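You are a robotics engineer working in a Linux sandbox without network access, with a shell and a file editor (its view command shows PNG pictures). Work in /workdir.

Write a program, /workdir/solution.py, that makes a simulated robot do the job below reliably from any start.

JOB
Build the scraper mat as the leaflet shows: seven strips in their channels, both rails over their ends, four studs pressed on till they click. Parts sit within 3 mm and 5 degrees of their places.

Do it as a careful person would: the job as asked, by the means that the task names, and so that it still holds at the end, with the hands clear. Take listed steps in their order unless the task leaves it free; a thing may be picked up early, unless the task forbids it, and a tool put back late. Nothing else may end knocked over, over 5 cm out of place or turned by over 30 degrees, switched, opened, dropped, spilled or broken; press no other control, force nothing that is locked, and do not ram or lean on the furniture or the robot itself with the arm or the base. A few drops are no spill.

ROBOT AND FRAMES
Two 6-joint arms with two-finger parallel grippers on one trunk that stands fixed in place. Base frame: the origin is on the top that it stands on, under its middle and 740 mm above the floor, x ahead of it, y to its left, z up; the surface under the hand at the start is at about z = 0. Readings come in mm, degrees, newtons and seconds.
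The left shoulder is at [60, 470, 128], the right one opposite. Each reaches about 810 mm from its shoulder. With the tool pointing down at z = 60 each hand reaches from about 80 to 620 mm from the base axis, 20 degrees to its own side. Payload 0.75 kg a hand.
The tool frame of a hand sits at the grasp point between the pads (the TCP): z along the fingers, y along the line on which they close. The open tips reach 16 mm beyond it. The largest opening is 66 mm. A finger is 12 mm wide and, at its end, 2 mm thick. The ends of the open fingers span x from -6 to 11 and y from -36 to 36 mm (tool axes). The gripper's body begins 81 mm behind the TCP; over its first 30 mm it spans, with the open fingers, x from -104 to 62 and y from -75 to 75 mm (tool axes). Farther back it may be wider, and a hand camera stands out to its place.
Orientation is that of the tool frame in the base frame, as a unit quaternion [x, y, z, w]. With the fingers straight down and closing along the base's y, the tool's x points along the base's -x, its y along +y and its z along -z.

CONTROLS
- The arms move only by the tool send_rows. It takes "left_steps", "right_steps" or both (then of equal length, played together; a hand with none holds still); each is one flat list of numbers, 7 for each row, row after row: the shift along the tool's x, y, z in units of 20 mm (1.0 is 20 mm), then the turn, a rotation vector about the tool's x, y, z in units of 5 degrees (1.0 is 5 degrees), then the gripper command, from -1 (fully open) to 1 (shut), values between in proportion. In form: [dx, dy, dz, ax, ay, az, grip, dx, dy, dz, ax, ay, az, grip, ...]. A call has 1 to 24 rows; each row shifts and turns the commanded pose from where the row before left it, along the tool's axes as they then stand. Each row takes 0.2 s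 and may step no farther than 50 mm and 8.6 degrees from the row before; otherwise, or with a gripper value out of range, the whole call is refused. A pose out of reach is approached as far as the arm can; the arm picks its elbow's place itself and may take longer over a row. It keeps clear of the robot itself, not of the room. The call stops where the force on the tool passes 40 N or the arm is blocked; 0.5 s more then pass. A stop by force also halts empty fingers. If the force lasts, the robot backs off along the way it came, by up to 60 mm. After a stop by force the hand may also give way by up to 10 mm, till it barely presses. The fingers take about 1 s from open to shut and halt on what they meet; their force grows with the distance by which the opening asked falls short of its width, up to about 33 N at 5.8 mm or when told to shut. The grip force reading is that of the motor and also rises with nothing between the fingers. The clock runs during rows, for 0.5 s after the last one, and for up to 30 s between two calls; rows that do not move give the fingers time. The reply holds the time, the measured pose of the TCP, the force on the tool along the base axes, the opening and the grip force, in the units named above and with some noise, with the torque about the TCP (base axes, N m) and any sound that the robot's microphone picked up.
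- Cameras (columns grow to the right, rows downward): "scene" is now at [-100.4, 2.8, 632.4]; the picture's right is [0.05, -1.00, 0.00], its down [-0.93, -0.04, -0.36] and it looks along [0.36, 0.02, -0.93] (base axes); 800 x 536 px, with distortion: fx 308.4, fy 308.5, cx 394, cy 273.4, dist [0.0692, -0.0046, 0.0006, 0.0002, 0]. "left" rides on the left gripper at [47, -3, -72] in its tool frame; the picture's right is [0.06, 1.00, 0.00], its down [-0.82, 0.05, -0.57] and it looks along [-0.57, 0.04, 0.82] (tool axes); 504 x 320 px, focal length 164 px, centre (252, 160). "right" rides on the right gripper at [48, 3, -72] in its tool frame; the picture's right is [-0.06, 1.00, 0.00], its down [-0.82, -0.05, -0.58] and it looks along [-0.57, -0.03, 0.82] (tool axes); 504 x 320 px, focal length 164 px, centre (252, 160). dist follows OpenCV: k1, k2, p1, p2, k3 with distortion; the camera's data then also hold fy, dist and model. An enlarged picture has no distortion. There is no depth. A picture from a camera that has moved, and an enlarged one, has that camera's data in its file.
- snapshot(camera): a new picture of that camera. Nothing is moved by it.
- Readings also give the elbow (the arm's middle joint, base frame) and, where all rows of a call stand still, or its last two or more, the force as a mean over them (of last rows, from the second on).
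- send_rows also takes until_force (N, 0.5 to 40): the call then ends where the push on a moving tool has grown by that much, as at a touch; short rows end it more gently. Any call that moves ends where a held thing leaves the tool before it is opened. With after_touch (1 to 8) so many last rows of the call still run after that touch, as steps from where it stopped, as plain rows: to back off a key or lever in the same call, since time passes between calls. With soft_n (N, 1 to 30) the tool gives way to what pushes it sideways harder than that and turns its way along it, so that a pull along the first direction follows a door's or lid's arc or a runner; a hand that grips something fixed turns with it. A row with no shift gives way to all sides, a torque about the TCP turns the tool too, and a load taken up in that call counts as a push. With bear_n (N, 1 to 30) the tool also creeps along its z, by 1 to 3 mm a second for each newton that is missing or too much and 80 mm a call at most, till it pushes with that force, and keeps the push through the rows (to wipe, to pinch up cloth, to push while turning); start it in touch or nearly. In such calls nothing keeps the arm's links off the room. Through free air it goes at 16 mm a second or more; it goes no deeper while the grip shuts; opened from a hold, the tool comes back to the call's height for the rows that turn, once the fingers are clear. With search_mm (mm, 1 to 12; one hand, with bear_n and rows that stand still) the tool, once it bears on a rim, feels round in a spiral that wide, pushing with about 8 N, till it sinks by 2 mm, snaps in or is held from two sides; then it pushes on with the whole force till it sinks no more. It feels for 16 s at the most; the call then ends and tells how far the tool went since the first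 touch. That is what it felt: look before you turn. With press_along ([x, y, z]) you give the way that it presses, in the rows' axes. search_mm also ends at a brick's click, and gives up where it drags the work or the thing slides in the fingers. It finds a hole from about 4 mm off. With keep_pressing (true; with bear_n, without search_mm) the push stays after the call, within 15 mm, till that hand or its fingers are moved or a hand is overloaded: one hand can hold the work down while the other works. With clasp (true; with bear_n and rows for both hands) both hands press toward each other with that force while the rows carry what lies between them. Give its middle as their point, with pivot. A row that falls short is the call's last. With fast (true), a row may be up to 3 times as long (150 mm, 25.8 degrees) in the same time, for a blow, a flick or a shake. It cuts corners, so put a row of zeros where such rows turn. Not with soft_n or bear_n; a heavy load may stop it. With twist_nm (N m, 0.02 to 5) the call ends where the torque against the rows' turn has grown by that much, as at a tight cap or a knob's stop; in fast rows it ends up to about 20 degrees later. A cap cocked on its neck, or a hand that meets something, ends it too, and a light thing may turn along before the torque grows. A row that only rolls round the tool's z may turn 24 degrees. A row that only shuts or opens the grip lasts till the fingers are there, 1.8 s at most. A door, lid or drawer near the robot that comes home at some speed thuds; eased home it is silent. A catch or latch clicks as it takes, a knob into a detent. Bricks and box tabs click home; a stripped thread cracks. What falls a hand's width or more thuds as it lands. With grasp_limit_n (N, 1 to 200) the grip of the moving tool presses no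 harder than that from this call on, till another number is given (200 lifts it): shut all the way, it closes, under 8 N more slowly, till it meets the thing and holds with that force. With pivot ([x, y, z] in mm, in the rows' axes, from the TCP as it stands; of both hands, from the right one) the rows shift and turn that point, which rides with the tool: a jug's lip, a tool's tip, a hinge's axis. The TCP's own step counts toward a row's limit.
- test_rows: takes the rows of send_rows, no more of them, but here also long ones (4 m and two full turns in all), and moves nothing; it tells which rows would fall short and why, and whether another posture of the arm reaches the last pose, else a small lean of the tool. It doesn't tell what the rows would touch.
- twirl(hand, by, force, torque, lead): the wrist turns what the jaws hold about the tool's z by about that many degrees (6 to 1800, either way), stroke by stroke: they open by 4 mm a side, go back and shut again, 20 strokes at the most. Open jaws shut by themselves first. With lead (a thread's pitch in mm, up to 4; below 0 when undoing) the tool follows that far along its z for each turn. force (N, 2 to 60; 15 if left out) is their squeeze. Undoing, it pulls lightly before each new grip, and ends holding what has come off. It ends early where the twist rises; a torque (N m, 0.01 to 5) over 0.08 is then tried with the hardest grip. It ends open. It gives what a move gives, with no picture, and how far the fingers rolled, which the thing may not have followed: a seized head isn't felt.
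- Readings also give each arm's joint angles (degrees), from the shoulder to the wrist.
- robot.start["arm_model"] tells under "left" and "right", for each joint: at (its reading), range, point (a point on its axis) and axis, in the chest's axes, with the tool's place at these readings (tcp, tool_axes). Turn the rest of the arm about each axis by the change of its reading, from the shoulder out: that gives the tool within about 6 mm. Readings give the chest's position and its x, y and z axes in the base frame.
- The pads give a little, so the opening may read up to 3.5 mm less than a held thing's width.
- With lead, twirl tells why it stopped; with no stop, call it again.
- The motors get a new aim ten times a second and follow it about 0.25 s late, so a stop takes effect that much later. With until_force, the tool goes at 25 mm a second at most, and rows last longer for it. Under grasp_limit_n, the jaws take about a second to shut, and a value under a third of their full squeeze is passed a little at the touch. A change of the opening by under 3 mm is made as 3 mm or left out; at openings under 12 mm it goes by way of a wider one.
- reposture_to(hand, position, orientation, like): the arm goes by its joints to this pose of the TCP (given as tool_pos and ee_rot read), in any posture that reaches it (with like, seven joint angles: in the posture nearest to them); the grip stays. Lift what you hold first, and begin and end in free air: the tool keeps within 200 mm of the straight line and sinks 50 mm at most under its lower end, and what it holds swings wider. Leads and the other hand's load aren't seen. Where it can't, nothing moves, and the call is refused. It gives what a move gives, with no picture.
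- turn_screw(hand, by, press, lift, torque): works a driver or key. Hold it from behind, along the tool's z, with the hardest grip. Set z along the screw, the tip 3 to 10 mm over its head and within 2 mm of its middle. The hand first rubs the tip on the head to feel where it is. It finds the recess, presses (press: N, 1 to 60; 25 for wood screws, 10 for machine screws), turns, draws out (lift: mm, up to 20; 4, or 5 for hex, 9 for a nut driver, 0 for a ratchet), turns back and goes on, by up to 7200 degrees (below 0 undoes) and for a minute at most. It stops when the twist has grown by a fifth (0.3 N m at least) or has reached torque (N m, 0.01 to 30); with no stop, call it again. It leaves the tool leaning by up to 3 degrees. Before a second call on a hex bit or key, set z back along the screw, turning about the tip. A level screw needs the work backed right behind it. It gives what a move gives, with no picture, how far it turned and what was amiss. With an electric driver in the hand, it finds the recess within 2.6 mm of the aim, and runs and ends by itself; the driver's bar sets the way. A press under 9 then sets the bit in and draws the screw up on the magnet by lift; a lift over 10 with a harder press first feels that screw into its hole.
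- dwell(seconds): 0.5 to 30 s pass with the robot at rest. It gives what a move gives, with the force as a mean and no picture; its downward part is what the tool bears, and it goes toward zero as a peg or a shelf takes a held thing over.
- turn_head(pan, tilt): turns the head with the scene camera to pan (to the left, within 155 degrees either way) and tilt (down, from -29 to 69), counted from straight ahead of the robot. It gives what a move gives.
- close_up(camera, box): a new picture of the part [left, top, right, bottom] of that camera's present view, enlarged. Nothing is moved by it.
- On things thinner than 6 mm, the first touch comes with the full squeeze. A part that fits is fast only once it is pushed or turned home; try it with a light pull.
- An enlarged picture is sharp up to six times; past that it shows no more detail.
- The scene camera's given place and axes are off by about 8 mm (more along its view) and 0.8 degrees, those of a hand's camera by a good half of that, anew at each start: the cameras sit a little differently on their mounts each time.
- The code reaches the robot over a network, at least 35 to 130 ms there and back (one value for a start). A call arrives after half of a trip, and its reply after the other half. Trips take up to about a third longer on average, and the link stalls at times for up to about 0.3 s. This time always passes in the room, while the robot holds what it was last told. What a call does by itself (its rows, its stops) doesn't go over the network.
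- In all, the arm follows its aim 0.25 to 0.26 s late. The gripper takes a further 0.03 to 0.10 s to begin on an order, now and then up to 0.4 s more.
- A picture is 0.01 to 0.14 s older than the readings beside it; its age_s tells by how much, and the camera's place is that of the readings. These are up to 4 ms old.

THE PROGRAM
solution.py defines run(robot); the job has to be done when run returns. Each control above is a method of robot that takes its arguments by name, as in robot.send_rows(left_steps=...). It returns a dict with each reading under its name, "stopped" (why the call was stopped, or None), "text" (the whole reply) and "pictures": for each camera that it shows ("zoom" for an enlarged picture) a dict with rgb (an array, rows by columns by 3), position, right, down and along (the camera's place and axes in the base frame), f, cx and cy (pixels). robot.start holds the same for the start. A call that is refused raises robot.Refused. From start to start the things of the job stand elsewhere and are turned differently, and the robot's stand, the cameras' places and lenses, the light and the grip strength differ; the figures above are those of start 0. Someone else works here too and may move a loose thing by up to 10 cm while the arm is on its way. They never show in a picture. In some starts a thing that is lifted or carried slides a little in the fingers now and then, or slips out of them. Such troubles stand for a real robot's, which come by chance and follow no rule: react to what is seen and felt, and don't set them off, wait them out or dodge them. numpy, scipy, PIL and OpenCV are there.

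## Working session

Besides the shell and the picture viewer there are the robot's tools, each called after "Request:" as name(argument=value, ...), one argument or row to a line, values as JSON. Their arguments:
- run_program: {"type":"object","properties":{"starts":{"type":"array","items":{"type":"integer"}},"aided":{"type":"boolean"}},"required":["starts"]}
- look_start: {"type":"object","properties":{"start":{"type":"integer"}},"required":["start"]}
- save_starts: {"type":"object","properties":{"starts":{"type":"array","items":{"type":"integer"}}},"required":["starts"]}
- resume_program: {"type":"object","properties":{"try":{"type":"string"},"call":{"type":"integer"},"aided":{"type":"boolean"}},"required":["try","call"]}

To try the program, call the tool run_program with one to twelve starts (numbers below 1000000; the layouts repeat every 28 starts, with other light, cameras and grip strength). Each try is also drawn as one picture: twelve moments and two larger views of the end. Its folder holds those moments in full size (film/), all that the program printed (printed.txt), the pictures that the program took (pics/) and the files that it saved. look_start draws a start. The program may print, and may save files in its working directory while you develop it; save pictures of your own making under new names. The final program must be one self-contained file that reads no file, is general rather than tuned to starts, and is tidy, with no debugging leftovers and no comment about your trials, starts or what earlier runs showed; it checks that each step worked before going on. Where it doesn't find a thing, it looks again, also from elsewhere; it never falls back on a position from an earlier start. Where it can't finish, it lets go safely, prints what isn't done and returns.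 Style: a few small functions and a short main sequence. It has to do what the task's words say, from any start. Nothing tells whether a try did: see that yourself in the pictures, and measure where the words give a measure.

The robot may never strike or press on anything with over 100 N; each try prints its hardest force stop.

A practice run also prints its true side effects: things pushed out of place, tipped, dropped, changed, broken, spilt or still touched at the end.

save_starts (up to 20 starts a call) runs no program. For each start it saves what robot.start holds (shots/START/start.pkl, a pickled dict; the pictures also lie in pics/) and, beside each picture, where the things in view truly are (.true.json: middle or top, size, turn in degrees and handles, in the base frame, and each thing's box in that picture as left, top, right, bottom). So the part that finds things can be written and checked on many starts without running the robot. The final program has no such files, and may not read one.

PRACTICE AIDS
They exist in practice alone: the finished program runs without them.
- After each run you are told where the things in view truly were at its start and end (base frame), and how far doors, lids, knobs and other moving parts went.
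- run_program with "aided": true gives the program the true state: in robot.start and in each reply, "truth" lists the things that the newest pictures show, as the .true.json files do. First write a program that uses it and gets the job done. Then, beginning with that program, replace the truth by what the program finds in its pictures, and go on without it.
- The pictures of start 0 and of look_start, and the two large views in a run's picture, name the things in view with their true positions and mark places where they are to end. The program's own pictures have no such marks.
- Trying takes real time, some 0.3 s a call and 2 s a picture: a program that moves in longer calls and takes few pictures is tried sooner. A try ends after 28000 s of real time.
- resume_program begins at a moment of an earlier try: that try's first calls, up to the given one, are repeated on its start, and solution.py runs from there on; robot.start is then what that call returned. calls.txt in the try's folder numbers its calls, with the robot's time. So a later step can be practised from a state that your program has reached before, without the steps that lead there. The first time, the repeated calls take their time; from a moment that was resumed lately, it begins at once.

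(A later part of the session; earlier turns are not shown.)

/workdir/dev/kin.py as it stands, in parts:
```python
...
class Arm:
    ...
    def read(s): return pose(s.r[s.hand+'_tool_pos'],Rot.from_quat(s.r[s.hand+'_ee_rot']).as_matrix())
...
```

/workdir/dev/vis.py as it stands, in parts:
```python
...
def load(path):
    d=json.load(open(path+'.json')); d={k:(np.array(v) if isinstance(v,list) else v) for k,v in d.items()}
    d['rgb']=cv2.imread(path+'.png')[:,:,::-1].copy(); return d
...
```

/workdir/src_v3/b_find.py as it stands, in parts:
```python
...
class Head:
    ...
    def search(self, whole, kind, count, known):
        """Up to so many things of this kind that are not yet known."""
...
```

View /tmp/m.png

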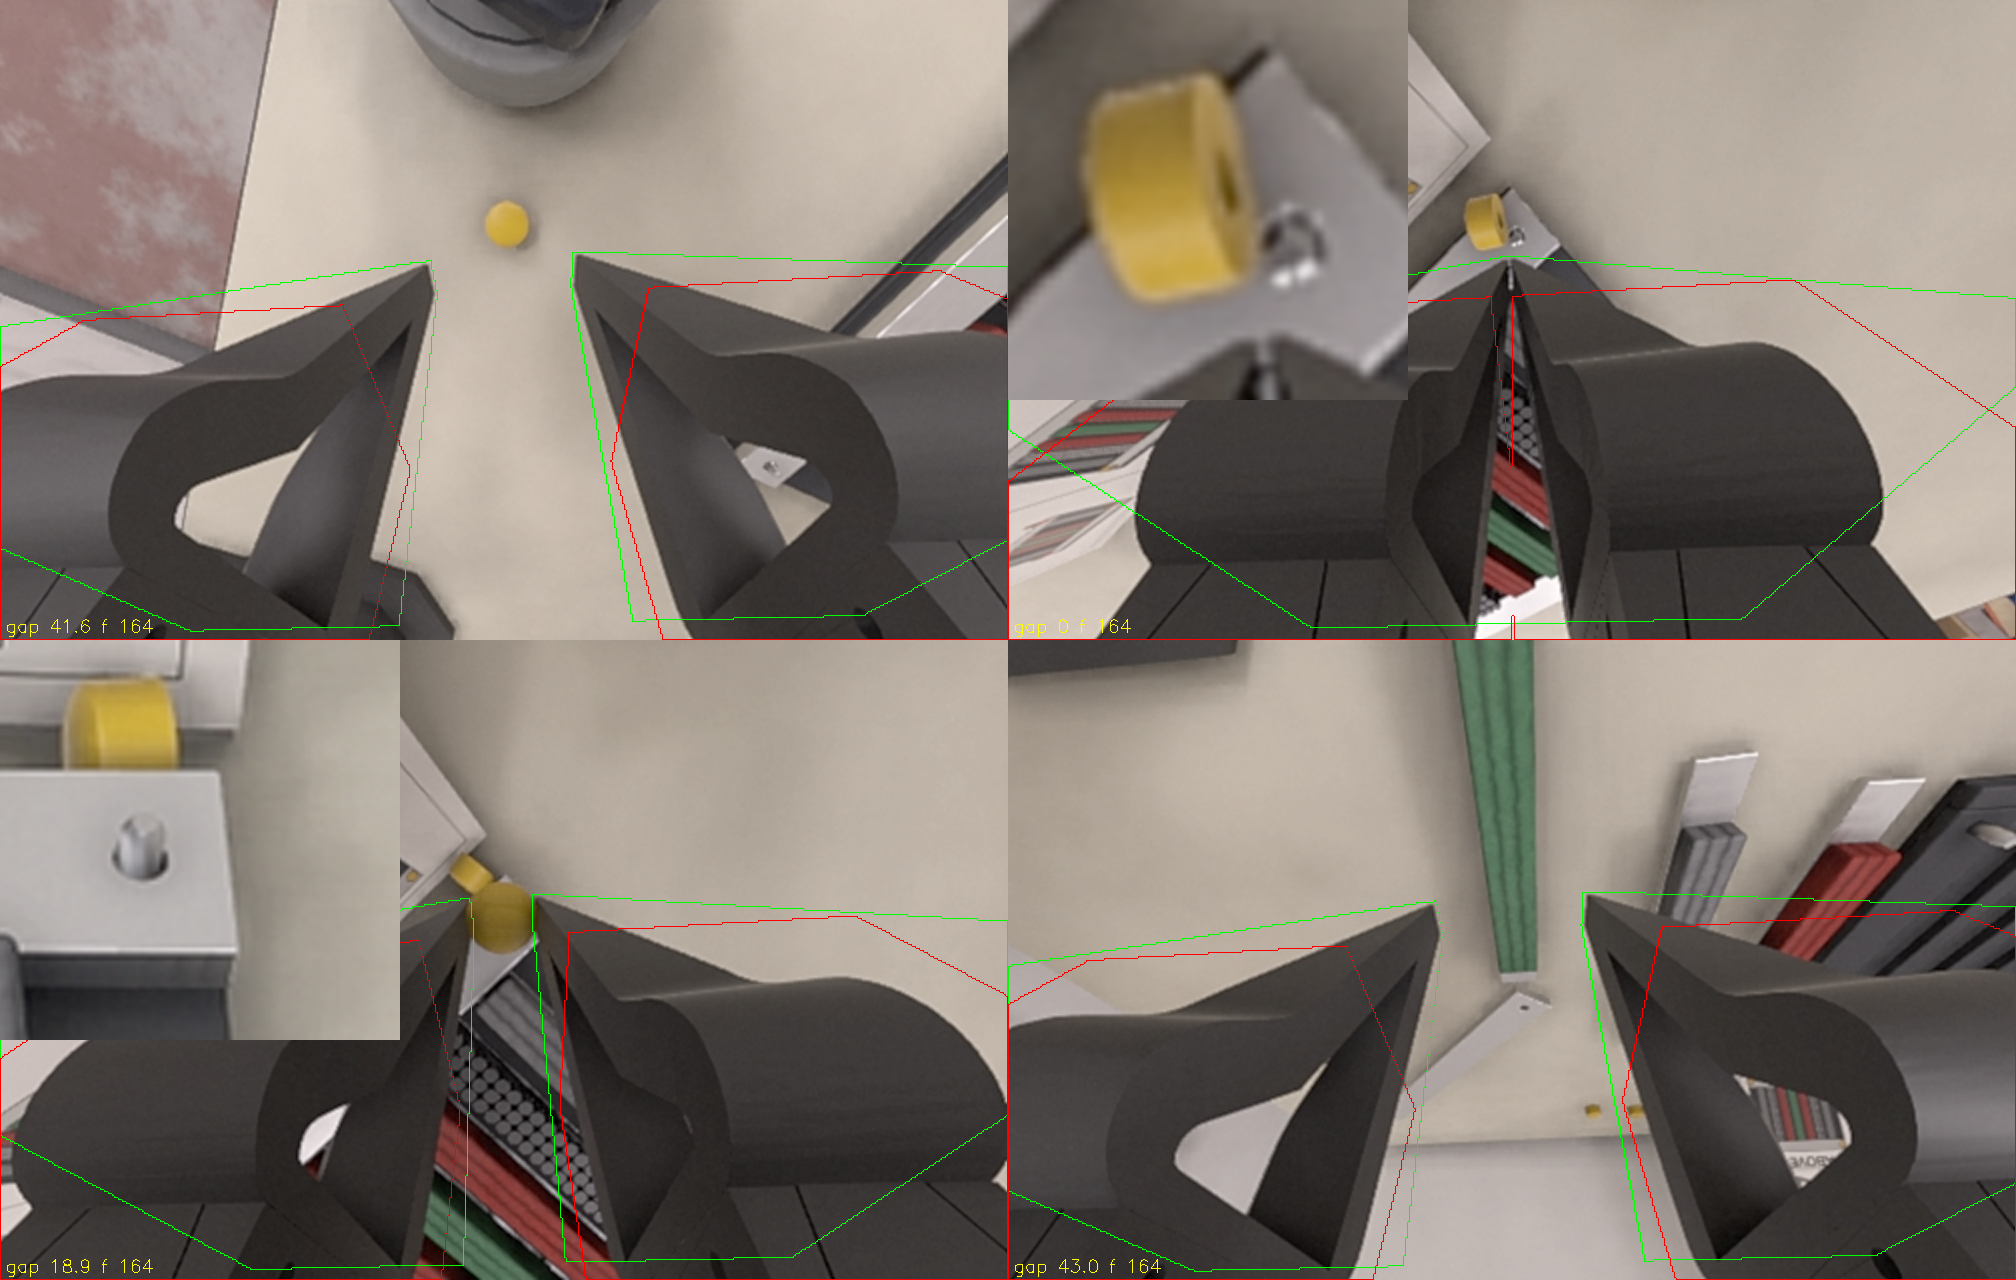

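```bash
cd /workdir; python3 - <<'E'
import glob,re,numpy as np,collections
D=collections.defaultdict(list)
for f in sorted(glob.glob('runs/01[67]_*/log.txt')):
    L=open(f).read().split('\n')
    for i,l in enumerate(L):
        if 'SEATED' in l:
            m=re.search(r'refit (\w+) match (\S+) (\S+) moved \[(.*?)\] at \[(.*?)\]',L[i-1])
            b=re.search(r'at \[(.*?)\]',L[i-2]).group(1).split()
            at=np.array(m.group(5).split(),float);b=np.array(b,float);a=np.radians(b[5])
            rel=np.array([[np.cos(a),np.sin(a)],[-np.sin(a),np.cos(a)]])@(at[:2]-b[:2])
            D[m.group(1),l.split()[-1]].append([float(m.group(2)),float(m.group(3)),*rel])
np.set_printoptions(precision=2,suppress=True,linewidth=200)
for k,v in sorted(D.items()):
    v=np.array(v);print(k,len(v),'x',np.sort(v[:,0])[[0,1,len(v)//2,-1]] if len(v)>1 else v,'y',np.sort(v[:,1])[[0,min(1,len(v)-1),len(v)//2,-1]], 'dx mean %.2f'%v[:,2].mean() if k[0] not in('rail','stud') else '')
for k in('rail','stud'):
    v=np.array(D[k,'True'])
    for s in(1,-1):
        w=v[v[:,2]*s>0];print(k,s,w[:,2].mean().round(2),w[:,2].std().round(2),(abs(w[:,3]) if k=='stud' else w[:,3]).mean().round(2),w[:,3].std().round(2))
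import pickle
m=pickle.load(open('shots/0/start.pkl','rb'))['arm_model']['left'];print(m['range'])
E
cat dev/t8.py
```

```text
('brush', 'False') 6 x [0.02 0.57 0.57 0.6 ] y [0.88 0.93 0.96 1.  ] dx mean 2.01
('brush', 'True') 30 x [0.57 0.57 0.96 1.  ] y [1. 1. 1. 1.] dx mean 1.25
('green', 'False') 5 x [0.   0.57 0.57 1.  ] y [0.41 0.49 0.53 0.67] dx mean 1.80
('green', 'True') 17 x [1. 1. 1. 1.] y [0.56 0.62 0.94 1.  ] dx mean 1.45
('grey', 'True') 29 x [0.57 0.98 1.   1.  ] y [0.93 0.97 1.   1.  ] dx mean 1.11
('rail', 'False') 11 x [0.2  0.41 0.53 1.  ] y [0.26 0.26 0.42 1.  ] 
('rail', 'True') 27 x [0.89 0.93 1.   1.  ] y [0.8  0.98 1.   1.  ] 
('red', 'False') 2 x [0.57 0.59 0.59 0.59] y [0.67 0.7  0.7  0.7 ] dx mean 3.19
('red', 'True') 32 x [0.57 1.   1.   1.  ] y [0.63 0.63 0.79 1.  ] dx mean 1.45
('stud', 'True') 39 x [0.95 1.   1.   1.  ] y [1. 1. 1. 1.] 
rail 1 108.37 0.3 -0.05 0.28
rail -1 -107.7 0.31 0.17 0.43
stud 1 108.5 0.12 137.98 136.55
stud -1 -107.78 0.1 137.95 134.5
[[-175.0, 175.0], [-104.0, 70.0], [0.0, 0.0], [2.0, 178.0], [-175.0, 175.0], [-105.0, 126.0], [-175.0, 175.0]]
import sys,time;sys.path.insert(0,'dev')
from dbg import *
exec(''.join(open(f'src/{n}.py').read() for n in('a_geom','b_find','c_arm','d_plan')))
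STEPS = ([(STRIPS[abs(k)], pose(0, PITCH * k, CHANNEL_FLOOR)) for k in (0, 1, -1, 2, -2, 3, -3)]
         + [("rail", pose(x, 0, BED_TOP, rz=90)) for x in (PIN_X, -PIN_X)]
         + [("stud", pose(x, y, RAIL_TOP)) for x, y in PINS])
class R: pass
for s in map(int,sys.argv[1:]):
    r=R();r.start=pickle.load(open(f'shots/{s}/start.pkl','rb'));arms=[Arm(r,x) for x in('left','right')]
    things=[Thing(k,pose(x,y,rz=0 if k=='bed' else a)) for k,x,y,a in truth_list(s)]
    bed=[t for t in things if t.kind=='bed'][0]
    lf=[t for t in json.load(open(f'shots/{s}/pics/000_scene.true.json'))['things'] if t['name']=='leaflet']
    things+=[Thing('robot',pose()),Thing('leaflet',pose(*lf[0]['centre'][:2],rz=lf[0]['yaw']+90)@pose(-96.5) if lf else bed.pose@pose(160))]
    t0=time.time();out=[]
    for kind,place in STEPS:
        goal=bed.pose@place
        for i in range(3):
            try: c=next_carry(arms,[t for t in things if t.kind==kind and not t.on_bed],goal,things)
            except Trouble: out.append(kind+':NONE');break
            c.thing.pose=c.goal;done=c.goal[2,3]>1
            out.append(f"{kind[:3] if i==0 else '+'}{c.arm.side[0].upper()}{c.lean or ''}:{c.cost:.0f}"+('' if done else '@%d,%d'%tuple(c.goal[:2,3])))
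            if done: c.thing.on_bed=True;break
    print(s,'%.0fs'%(time.time()-t0),' '.join(out),flush=True)
```

```bash
cd /workdir; cat build.sh; wc -l src/* dev/*; cat src/a_geom.py
```

```text
cat src/a_geom.py src/b_find.py src/c_arm.py src/d_plan.py src/e_job.py dev/hook.py > solution.py; echo "FIRST=${1:-0}" >> solution.py
  276 src/a_geom.py
  141 src/b_find.py
  298 src/c_arm.py
   90 src/d_plan.py
  272 src/e_job.py
   24 dev/dbg.py
   30 dev/e1.py
   30 dev/e2.py
   26 dev/e3.py
   19 dev/e4.py
   25 dev/e5.py
   45 dev/e6.py
   91 dev/hook.py
   46 dev/kin.py
   23 dev/layouts.py
   13 dev/mont.py
   18 dev/plot.py
   42 dev/rp.py
    3 dev/sum.sh
   22 dev/t1.py
   22 dev/t2.py
   31 dev/t3.py
   62 dev/t4.py
   28 dev/t5.py
   23 dev/t6.py
   45 dev/t7.py
   23 dev/t8.py
   50 dev/vis.py
 1818 total
"""Builds the scraper mat: seven strips, two rails, four press studs.

Lengths are in mm and angles in degrees; poses are 4 x 4 matrices. The arms' own readings are
only rough, so every grasp and every fit is guided by outlines of the parts seen in the pictures.
"""
from contextlib import suppress
from dataclasses import dataclass
from functools import cache
from itertools import product

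import cv2
import numpy as np
from scipy import ndimage
from scipy.spatial.transform import Rotation

inv, norm = np.linalg.inv, np.linalg.norm


# ---------------------------------------------------------------- poses

def pose(x=0.0, y=0.0, z=0.0, rx=0.0, ry=0.0, rz=0.0):
    """The pose with this place and rotation vector."""
    T = np.eye(4)
    T[:3, :3] = Rotation.from_rotvec([rx, ry, rz], degrees=True).as_matrix()
    T[:3, 3] = x, y, z
    return T


def six(T):
    """Place and rotation vector of a pose."""
    return np.r_[T[:3, 3], Rotation.from_matrix(T[:3, :3]).as_rotvec(degrees=True)]


def frame(axes, place):
    T = pose(*place)
    T[:3, :3] = Rotation.from_matrix(np.transpose(axes)).as_matrix()
    return T


def apply(T, points):
    return np.asarray(points) @ T[:3, :3].T + T[:3, 3]


def heading(T):
    return np.degrees(np.arctan2(T[1, 0], T[0, 0]))


def level(T, z=0.0):
    """The pose laid flat at this height."""
    return pose(T[0, 3], T[1, 3], z, rz=heading(T))


DOWN = np.diag([-1.0, 1.0, -1.0, 1.0])


# ---------------------------------------------------------------- shapes

# Brightness, redness and blueness from the logarithms of red, green and blue.
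TINTS = np.array([[1 / 3, 1 / 3, 1 / 3], [1, -1, 0], [-0.5, -0.5, 1]])
# How the inside of an outline differs from the outside in these.
DARK, LIGHT, METAL, SHINY, YELLOW, RED, GREEN, SLATE, BLACK = range(9)
LOOKS = np.array([[-1, 0, 0], [2.3, 0, 0], [0, 0, 3], [1.5, 0, 3], [0, 0, -0.5], [0, 0.4, 0], [0, -0.8, 0],
                  [-0.6, 0, 3], [-0.2, 0, 0]]) @ TINTS


def edge(a, b, top, foot, look, step=4.0):
    """Outline points from a to b, the inside on their left: x, y, top, foot, normal, look."""
    a, b = np.array(a, float), np.array(b, float)
    n = max(1, int(norm(b - a) / step))
    dx, dy = (b - a) / norm(b - a)
    return np.c_[np.linspace(a, b, 2 * n + 1)[1::2], np.tile([top, foot, dy, -dx, look], (n, 1))]


def rectangle(x, y, top, foot, sides, ends, step=4.0):
    """Its sides along x, and more densely its ends."""
    return np.vstack([rows for s in (1, -1) for rows in (
        edge((s * (x - 1), s * y), (s * (1 - x), s * y), top, foot, sides, step),
        edge((s * x, s * (2 - y)), (s * x, s * (y - 2)), top, foot, ends, step / 2))])


def circle(radius, top, foot, look, n=32):
    a = np.linspace(0, 2 * np.pi, n, endpoint=False)
    c, s = np.cos(a), np.sin(a)
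    return np.c_[radius * c, radius * s, np.tile([top, foot], (n, 1)), c, s, np.full(n, look)]


def block(x, y, z0, z1, at=(0, 0)):
    """A solid as the half-spaces n . p <= d that bound it."""
    return np.c_[np.vstack([np.eye(3), -np.eye(3)]), [x + at[0], y + at[1], z1, x - at[0], y - at[1], -z0]]


def drum(radius, top, at=(0, 0)):
    sides = circle(0, 0, 0, 0, 12)[:, 4:6]
    return np.vstack([np.c_[sides, np.zeros(12), radius + sides @ at], [0, 0, 1, top], [0, 0, -1, 0]])


def finger_solids(gap):
    """The fingers in the hand's frame, which lies midway between their tips."""
    return [np.array([[0, -s, 0, 1.2 - gap / 2], [0, 0, 1, 1.2], [1, 0, 0.37, 6.2], [-1, 0, 0.37, 6.2],
                      [0, s, 0.5, gap / 2 + 3], [0, 0, -1, 70]]) for s in (1, -1)]


def finger_edges(gap):
    lines = [((10.2, 13, -26.7), (5.4, 2.6, -2.7), 14), ((3, 0.2, 0), (-4, 0.2, 0), 6),
             ((-6.1, 0.3, -3.7), (-18.7, 3.8, -38.7), 14)]
    rows = np.vstack([np.c_[np.linspace(a, b, n), np.tile(np.subtract(b, a), (n, 1)), np.full(n, BLACK)]
                      for a, b, n in lines]) + [0, gap / 2, 0, 0, 0, 0, 0]
    return np.vstack([rows, rows * [1, -1, 1, -1, 1, -1, 1]])


CHANNEL_FLOOR, BED_TOP, RAIL_TOP, PIN_TOP = 5.0, 12.0, 20.0, 27.0
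PITCH, PIN_X, PIN_Y = 36.0, 109.0, 138.0
STRIPS = ("green", "red", "brush", "grey")
PINS = [(x, y) for y in (PIN_Y, -PIN_Y) for x in (PIN_X, -PIN_X)]
SOLIDS = {"bed": [block(125, 150, 0, 10.5)] + [block(3, 3, 0, PIN_TOP, pin) for pin in PINS],
          "robot": [drum(52, 30), drum(26, 160)] + [drum(radius, top, (60, y)) for y in (470, -470)
                                                    for radius, top in ((102, 22), (68, 80), (45, 160))],
          "rail": [block(150, 16, 0, 8)],
          "stud": [drum(9.3, 11.5)],
          "leaflet": [np.vstack([block(190, 210, 0, 270), [-0.91, 0, 0.42, 0]])],
          **{kind: [block(115, 12, 0, 6), block(88.7, 10.9, 6, 21.2)] for kind in STRIPS}}


@cache
def outline(kind, on_bed=False):
    """The edges by which a thing is known; its long axis is x, its underside z = 0."""
    metal = SHINY if on_bed else METAL
    if kind == "bed":
        rim = rectangle(115.8, 12.6, 12, 12, LIGHT, LIGHT, 8) * [1, 1, 1, 1, -1, -1, 1]
        return np.vstack([rectangle(125, 149.8, 12, 2.2, DARK, DARK)]
                         + [rim + [0, PITCH * k, 0, 0, 0, 0, 0] for k in range(-3, 4)])
    if kind == "leaflet":
        return np.vstack([edge((0, 205), (0, -205), 0, 0, METAL, 10)] + [
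            edge((0.46 * z - 2 * s, -210 * s), (0.46 * z + 2 * s, -210 * s), z, z, METAL)
            for s in (1, -1) for z in range(4, 100, 6)])
    if kind == "rail":
        holes = [circle(3.7, 8, 8, DARK, 12) + [x, 0, 0, 0, 0, 0, 0] for x in (PIN_Y, -PIN_Y)]
        return np.vstack([rectangle(150.2, 16.1, 8, 8, metal, metal), *holes])
    if kind == "stud":
        return circle(9.55, 10.9, 0.8, YELLOW)
    tabs = rectangle(115.2, 12, 6, 6, metal, metal, 3)
    pile = rectangle(88.7, *((10.7, 20.8, 6.4) if kind == "brush" else (11.1, 21.1, 7.3)),
                     {"red": RED, "green": GREEN}.get(kind, SLATE), DARK)
    if on_bed:
        pile = pile[pile[:, 6] != SLATE]      # dark sides hardly show against the bed
    return np.vstack([pile, tabs[abs(tabs[:, 0]) > 92]])


@dataclass(eq=False)
class Thing:
    kind: str
    pose: np.ndarray
    on_bed: bool = False

    def solids(self):
        return [(self.pose, planes) for planes in SOLIDS[self.kind]]

    def edges(self, eye):
        """Points, outward normals and looks of the outline as it shows from that eye."""
        rows = outline(self.kind, self.on_bed)
        facing = ((apply(inv(self.pose), eye)[:2] - rows[:, :2]) * rows[:, 4:6]).sum(1) > 0
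        points = np.c_[rows[:, :2], np.where(facing, rows[:, 3], rows[:, 2])]
        normals = np.c_[rows[:, 4:6], np.zeros(len(rows))] @ self.pose[:3, :3].T
        return np.c_[apply(self.pose, points), np.cross(self.pose[:3, 2], normals), rows[:, 6]]


def hidden(eye, points, solids):
    """Which points lie behind one of the solids."""
    covered = np.zeros(len(points), bool)
    for T, planes in solids:
        start = apply(inv(T), eye)
        rays = apply(inv(T), points) - start
        rate = rays @ planes[:, :3].T + 1e-9
        cross = (planes[:, 3] - 0.5 - planes[:, :3] @ start) / rate
        enter = np.where(rate < 0, cross, 0).max(1)
        leave = np.where(rate > 0, cross, 1).min(1)
        covered |= enter < np.minimum(leave, 1 - 0.5 / norm(rays, axis=1))
    return covered


def clearance(points, things):
    """About how far each point is from the nearest of the things; negative inside one."""
    return np.min([(apply(inv(T), points) @ planes[:, :3].T - planes[:, 3]).max(-1)
                   for thing in things for T, planes in thing.solids()], 0)


# ---------------------------------------------------------------- pictures

class View:
    """One undistorted picture, with the pose of its camera."""

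    def __init__(self, picture, camera_pose=None, solids=()):
        self.rgb = picture["rgb"].astype(np.float32)
        self.f, self.centre = picture["f"], np.array([picture["cx"] - 0.5, picture["cy"] - 0.5])
        self.given = frame([picture[k] for k in ("right", "down", "along")], picture["position"])
        self.pose = self.given if camera_pose is None else camera_pose
        self.solids = list(solids)      # what is in the way: the fingers

    def project(self, points):
        c = apply(inv(self.pose), points)
        return self.centre + self.f * c[..., :2] / np.maximum(c[..., 2:], 1e-3)

    def shows(self, points, margin=4):
        uv = self.project(points)
        return ((uv > margin) & (uv < np.array(self.rgb.shape[1::-1]) - 1 - margin)).all(-1)

    def sample(self, uv):
        uv = uv.astype(np.float32)
        return 8 + cv2.remap(self.rgb, uv[..., 0], uv[..., 1], cv2.INTER_LINEAR, borderMode=cv2.BORDER_REPLICATE)

    def edges(self, things, others=()):
        """The edges of the things that nothing hides in this picture."""
        eye = self.pose[:3, 3]
        rows = np.vstack([thing.edges(eye) for thing in things])
        rows = rows[self.shows(rows[:, :3])]
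        strips = [thing for thing in others if thing.on_bed and thing.kind in STRIPS]
        if strips:      # the rim of a filled channel no longer shows
            rows = rows[(rows[:, 6] != LIGHT) | (clearance(rows[:, :3], strips) > 3)]
        solids = self.solids + [s for thing in {*things, *others} for s in thing.solids()]
        return rows[~hidden(eye, rows[:, :3], solids)]


def probe(view, edges, pivot, reach):
    """Searches across each edge. Gives how far a move about the pivot shifts it in the picture,
    and for each shift (half pixels from -reach to reach) the nearest step in the picture."""
    points = edges[:, :3]
    uv = view.project(points)
    along = view.project(points + 0.01 * edges[:, 3:6]) - uv
    along /= norm(along, axis=1, keepdims=True)
    outward = along[:, ::-1] * [-1, 1]
    rates = np.stack([((view.project(apply(pivot @ pose(*step) @ inv(pivot), points)) - uv) * outward).sum(1)
                      for step in 0.01 * np.eye(6)], 1) / 0.01
    shifts = np.arange(-reach, reach + 0.1, 0.5)
    profile = sum(view.sample((uv + t * along)[:, None] + shifts[:, None] * outward[:, None])
                  for t in (-2.4, -1.2, 0, 1.2, 2.4))
    slope = (-2 * ndimage.gaussian_filter1d(profile, 1.6, 1, order=1, mode="nearest")
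             / ndimage.gaussian_filter1d(profile, 7, 1, mode="nearest") * LOOKS[edges[:, 6:].astype(int)]).sum(2)
    before, after = np.roll(slope, 1, 1), np.roll(slope, -1, 1)
    peak = (slope > 0.035) & (slope > before) & (slope >= after)
    peak &= slope > 0.45 * ndimage.maximum_filter1d(slope, 17)
    peak[:, [0, -1]] = False
    place = shifts + 0.25 * (after - before) / np.maximum(2 * slope - before - after, 1e-6)
    row, column = ndimage.distance_transform_edt(~peak, sampling=[1e3, 1], return_indices=True)[1]
    return rates, np.where(row == np.arange(len(uv))[:, None], place[row, column], 1e3)


def align(sightings, pivot, spread, tries=1):
    """Moves edges till they match their pictures.

    sightings are pairs of a view and its edges; spread is how far they may be off, along and
    about the pivot's axes. Gives the move, the shares of the edges across the pivot's x and y
    that match, and how sure the move is.
    """
    sightings = [(view, edges) for view, edges in sightings if len(edges)]
    stiffness = np.diag(1 / np.square(spread))
    if not sightings:
        return np.eye(4), np.zeros(2), stiffness
    total = np.zeros(6)
    for reach, widths, count in ((40, (10, 7, 5, 4, 3, 2, 2), tries), (8, (2.5, 2, 1.5), 1), (5, (1.5, 1.2, 1.2), 1)):
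        move = pivot @ pose(*total) @ inv(pivot)
        found = [probe(view, np.c_[apply(move, e[:, :3]), e[:, 3:6] @ move[:3, :3].T, e[:, 6]],
                       pivot @ pose(*total), reach) for view, e in sightings]
        rates, nearest = (np.vstack(parts) for parts in zip(*found))
        steps = np.random.default_rng(0).normal(size=(count, 6)) * spread
        steps[0] = 0
        for width in widths:
            shift = steps @ rates.T
            miss = nearest[np.arange(len(rates)), np.clip(np.round(2 * (shift + reach)), 0, 4 * reach).astype(int)] - shift
            weight = 1 / (1 + (miss / width) ** 2) ** 2
            firm = (weight[:, None] * rates.T) @ rates / (4 * width ** 2) + stiffness
            pull = (weight * miss) @ rates / (4 * width ** 2) - (total + steps) @ stiffness
            steps += np.linalg.solve(firm, pull[..., None])[..., 0]
        best = np.argmax(np.sqrt(weight).sum(1) - 2 * np.square((total + steps) / spread).sum(1))
        total = six(pose(*total) @ pose(*steps[best]))
    telling = abs(rates[:, :2]) + 1e-4
    return pivot @ pose(*total) @ inv(pivot), (abs(miss[0]) < 1.5) @ telling / telling.sum(0), firm[0]
```

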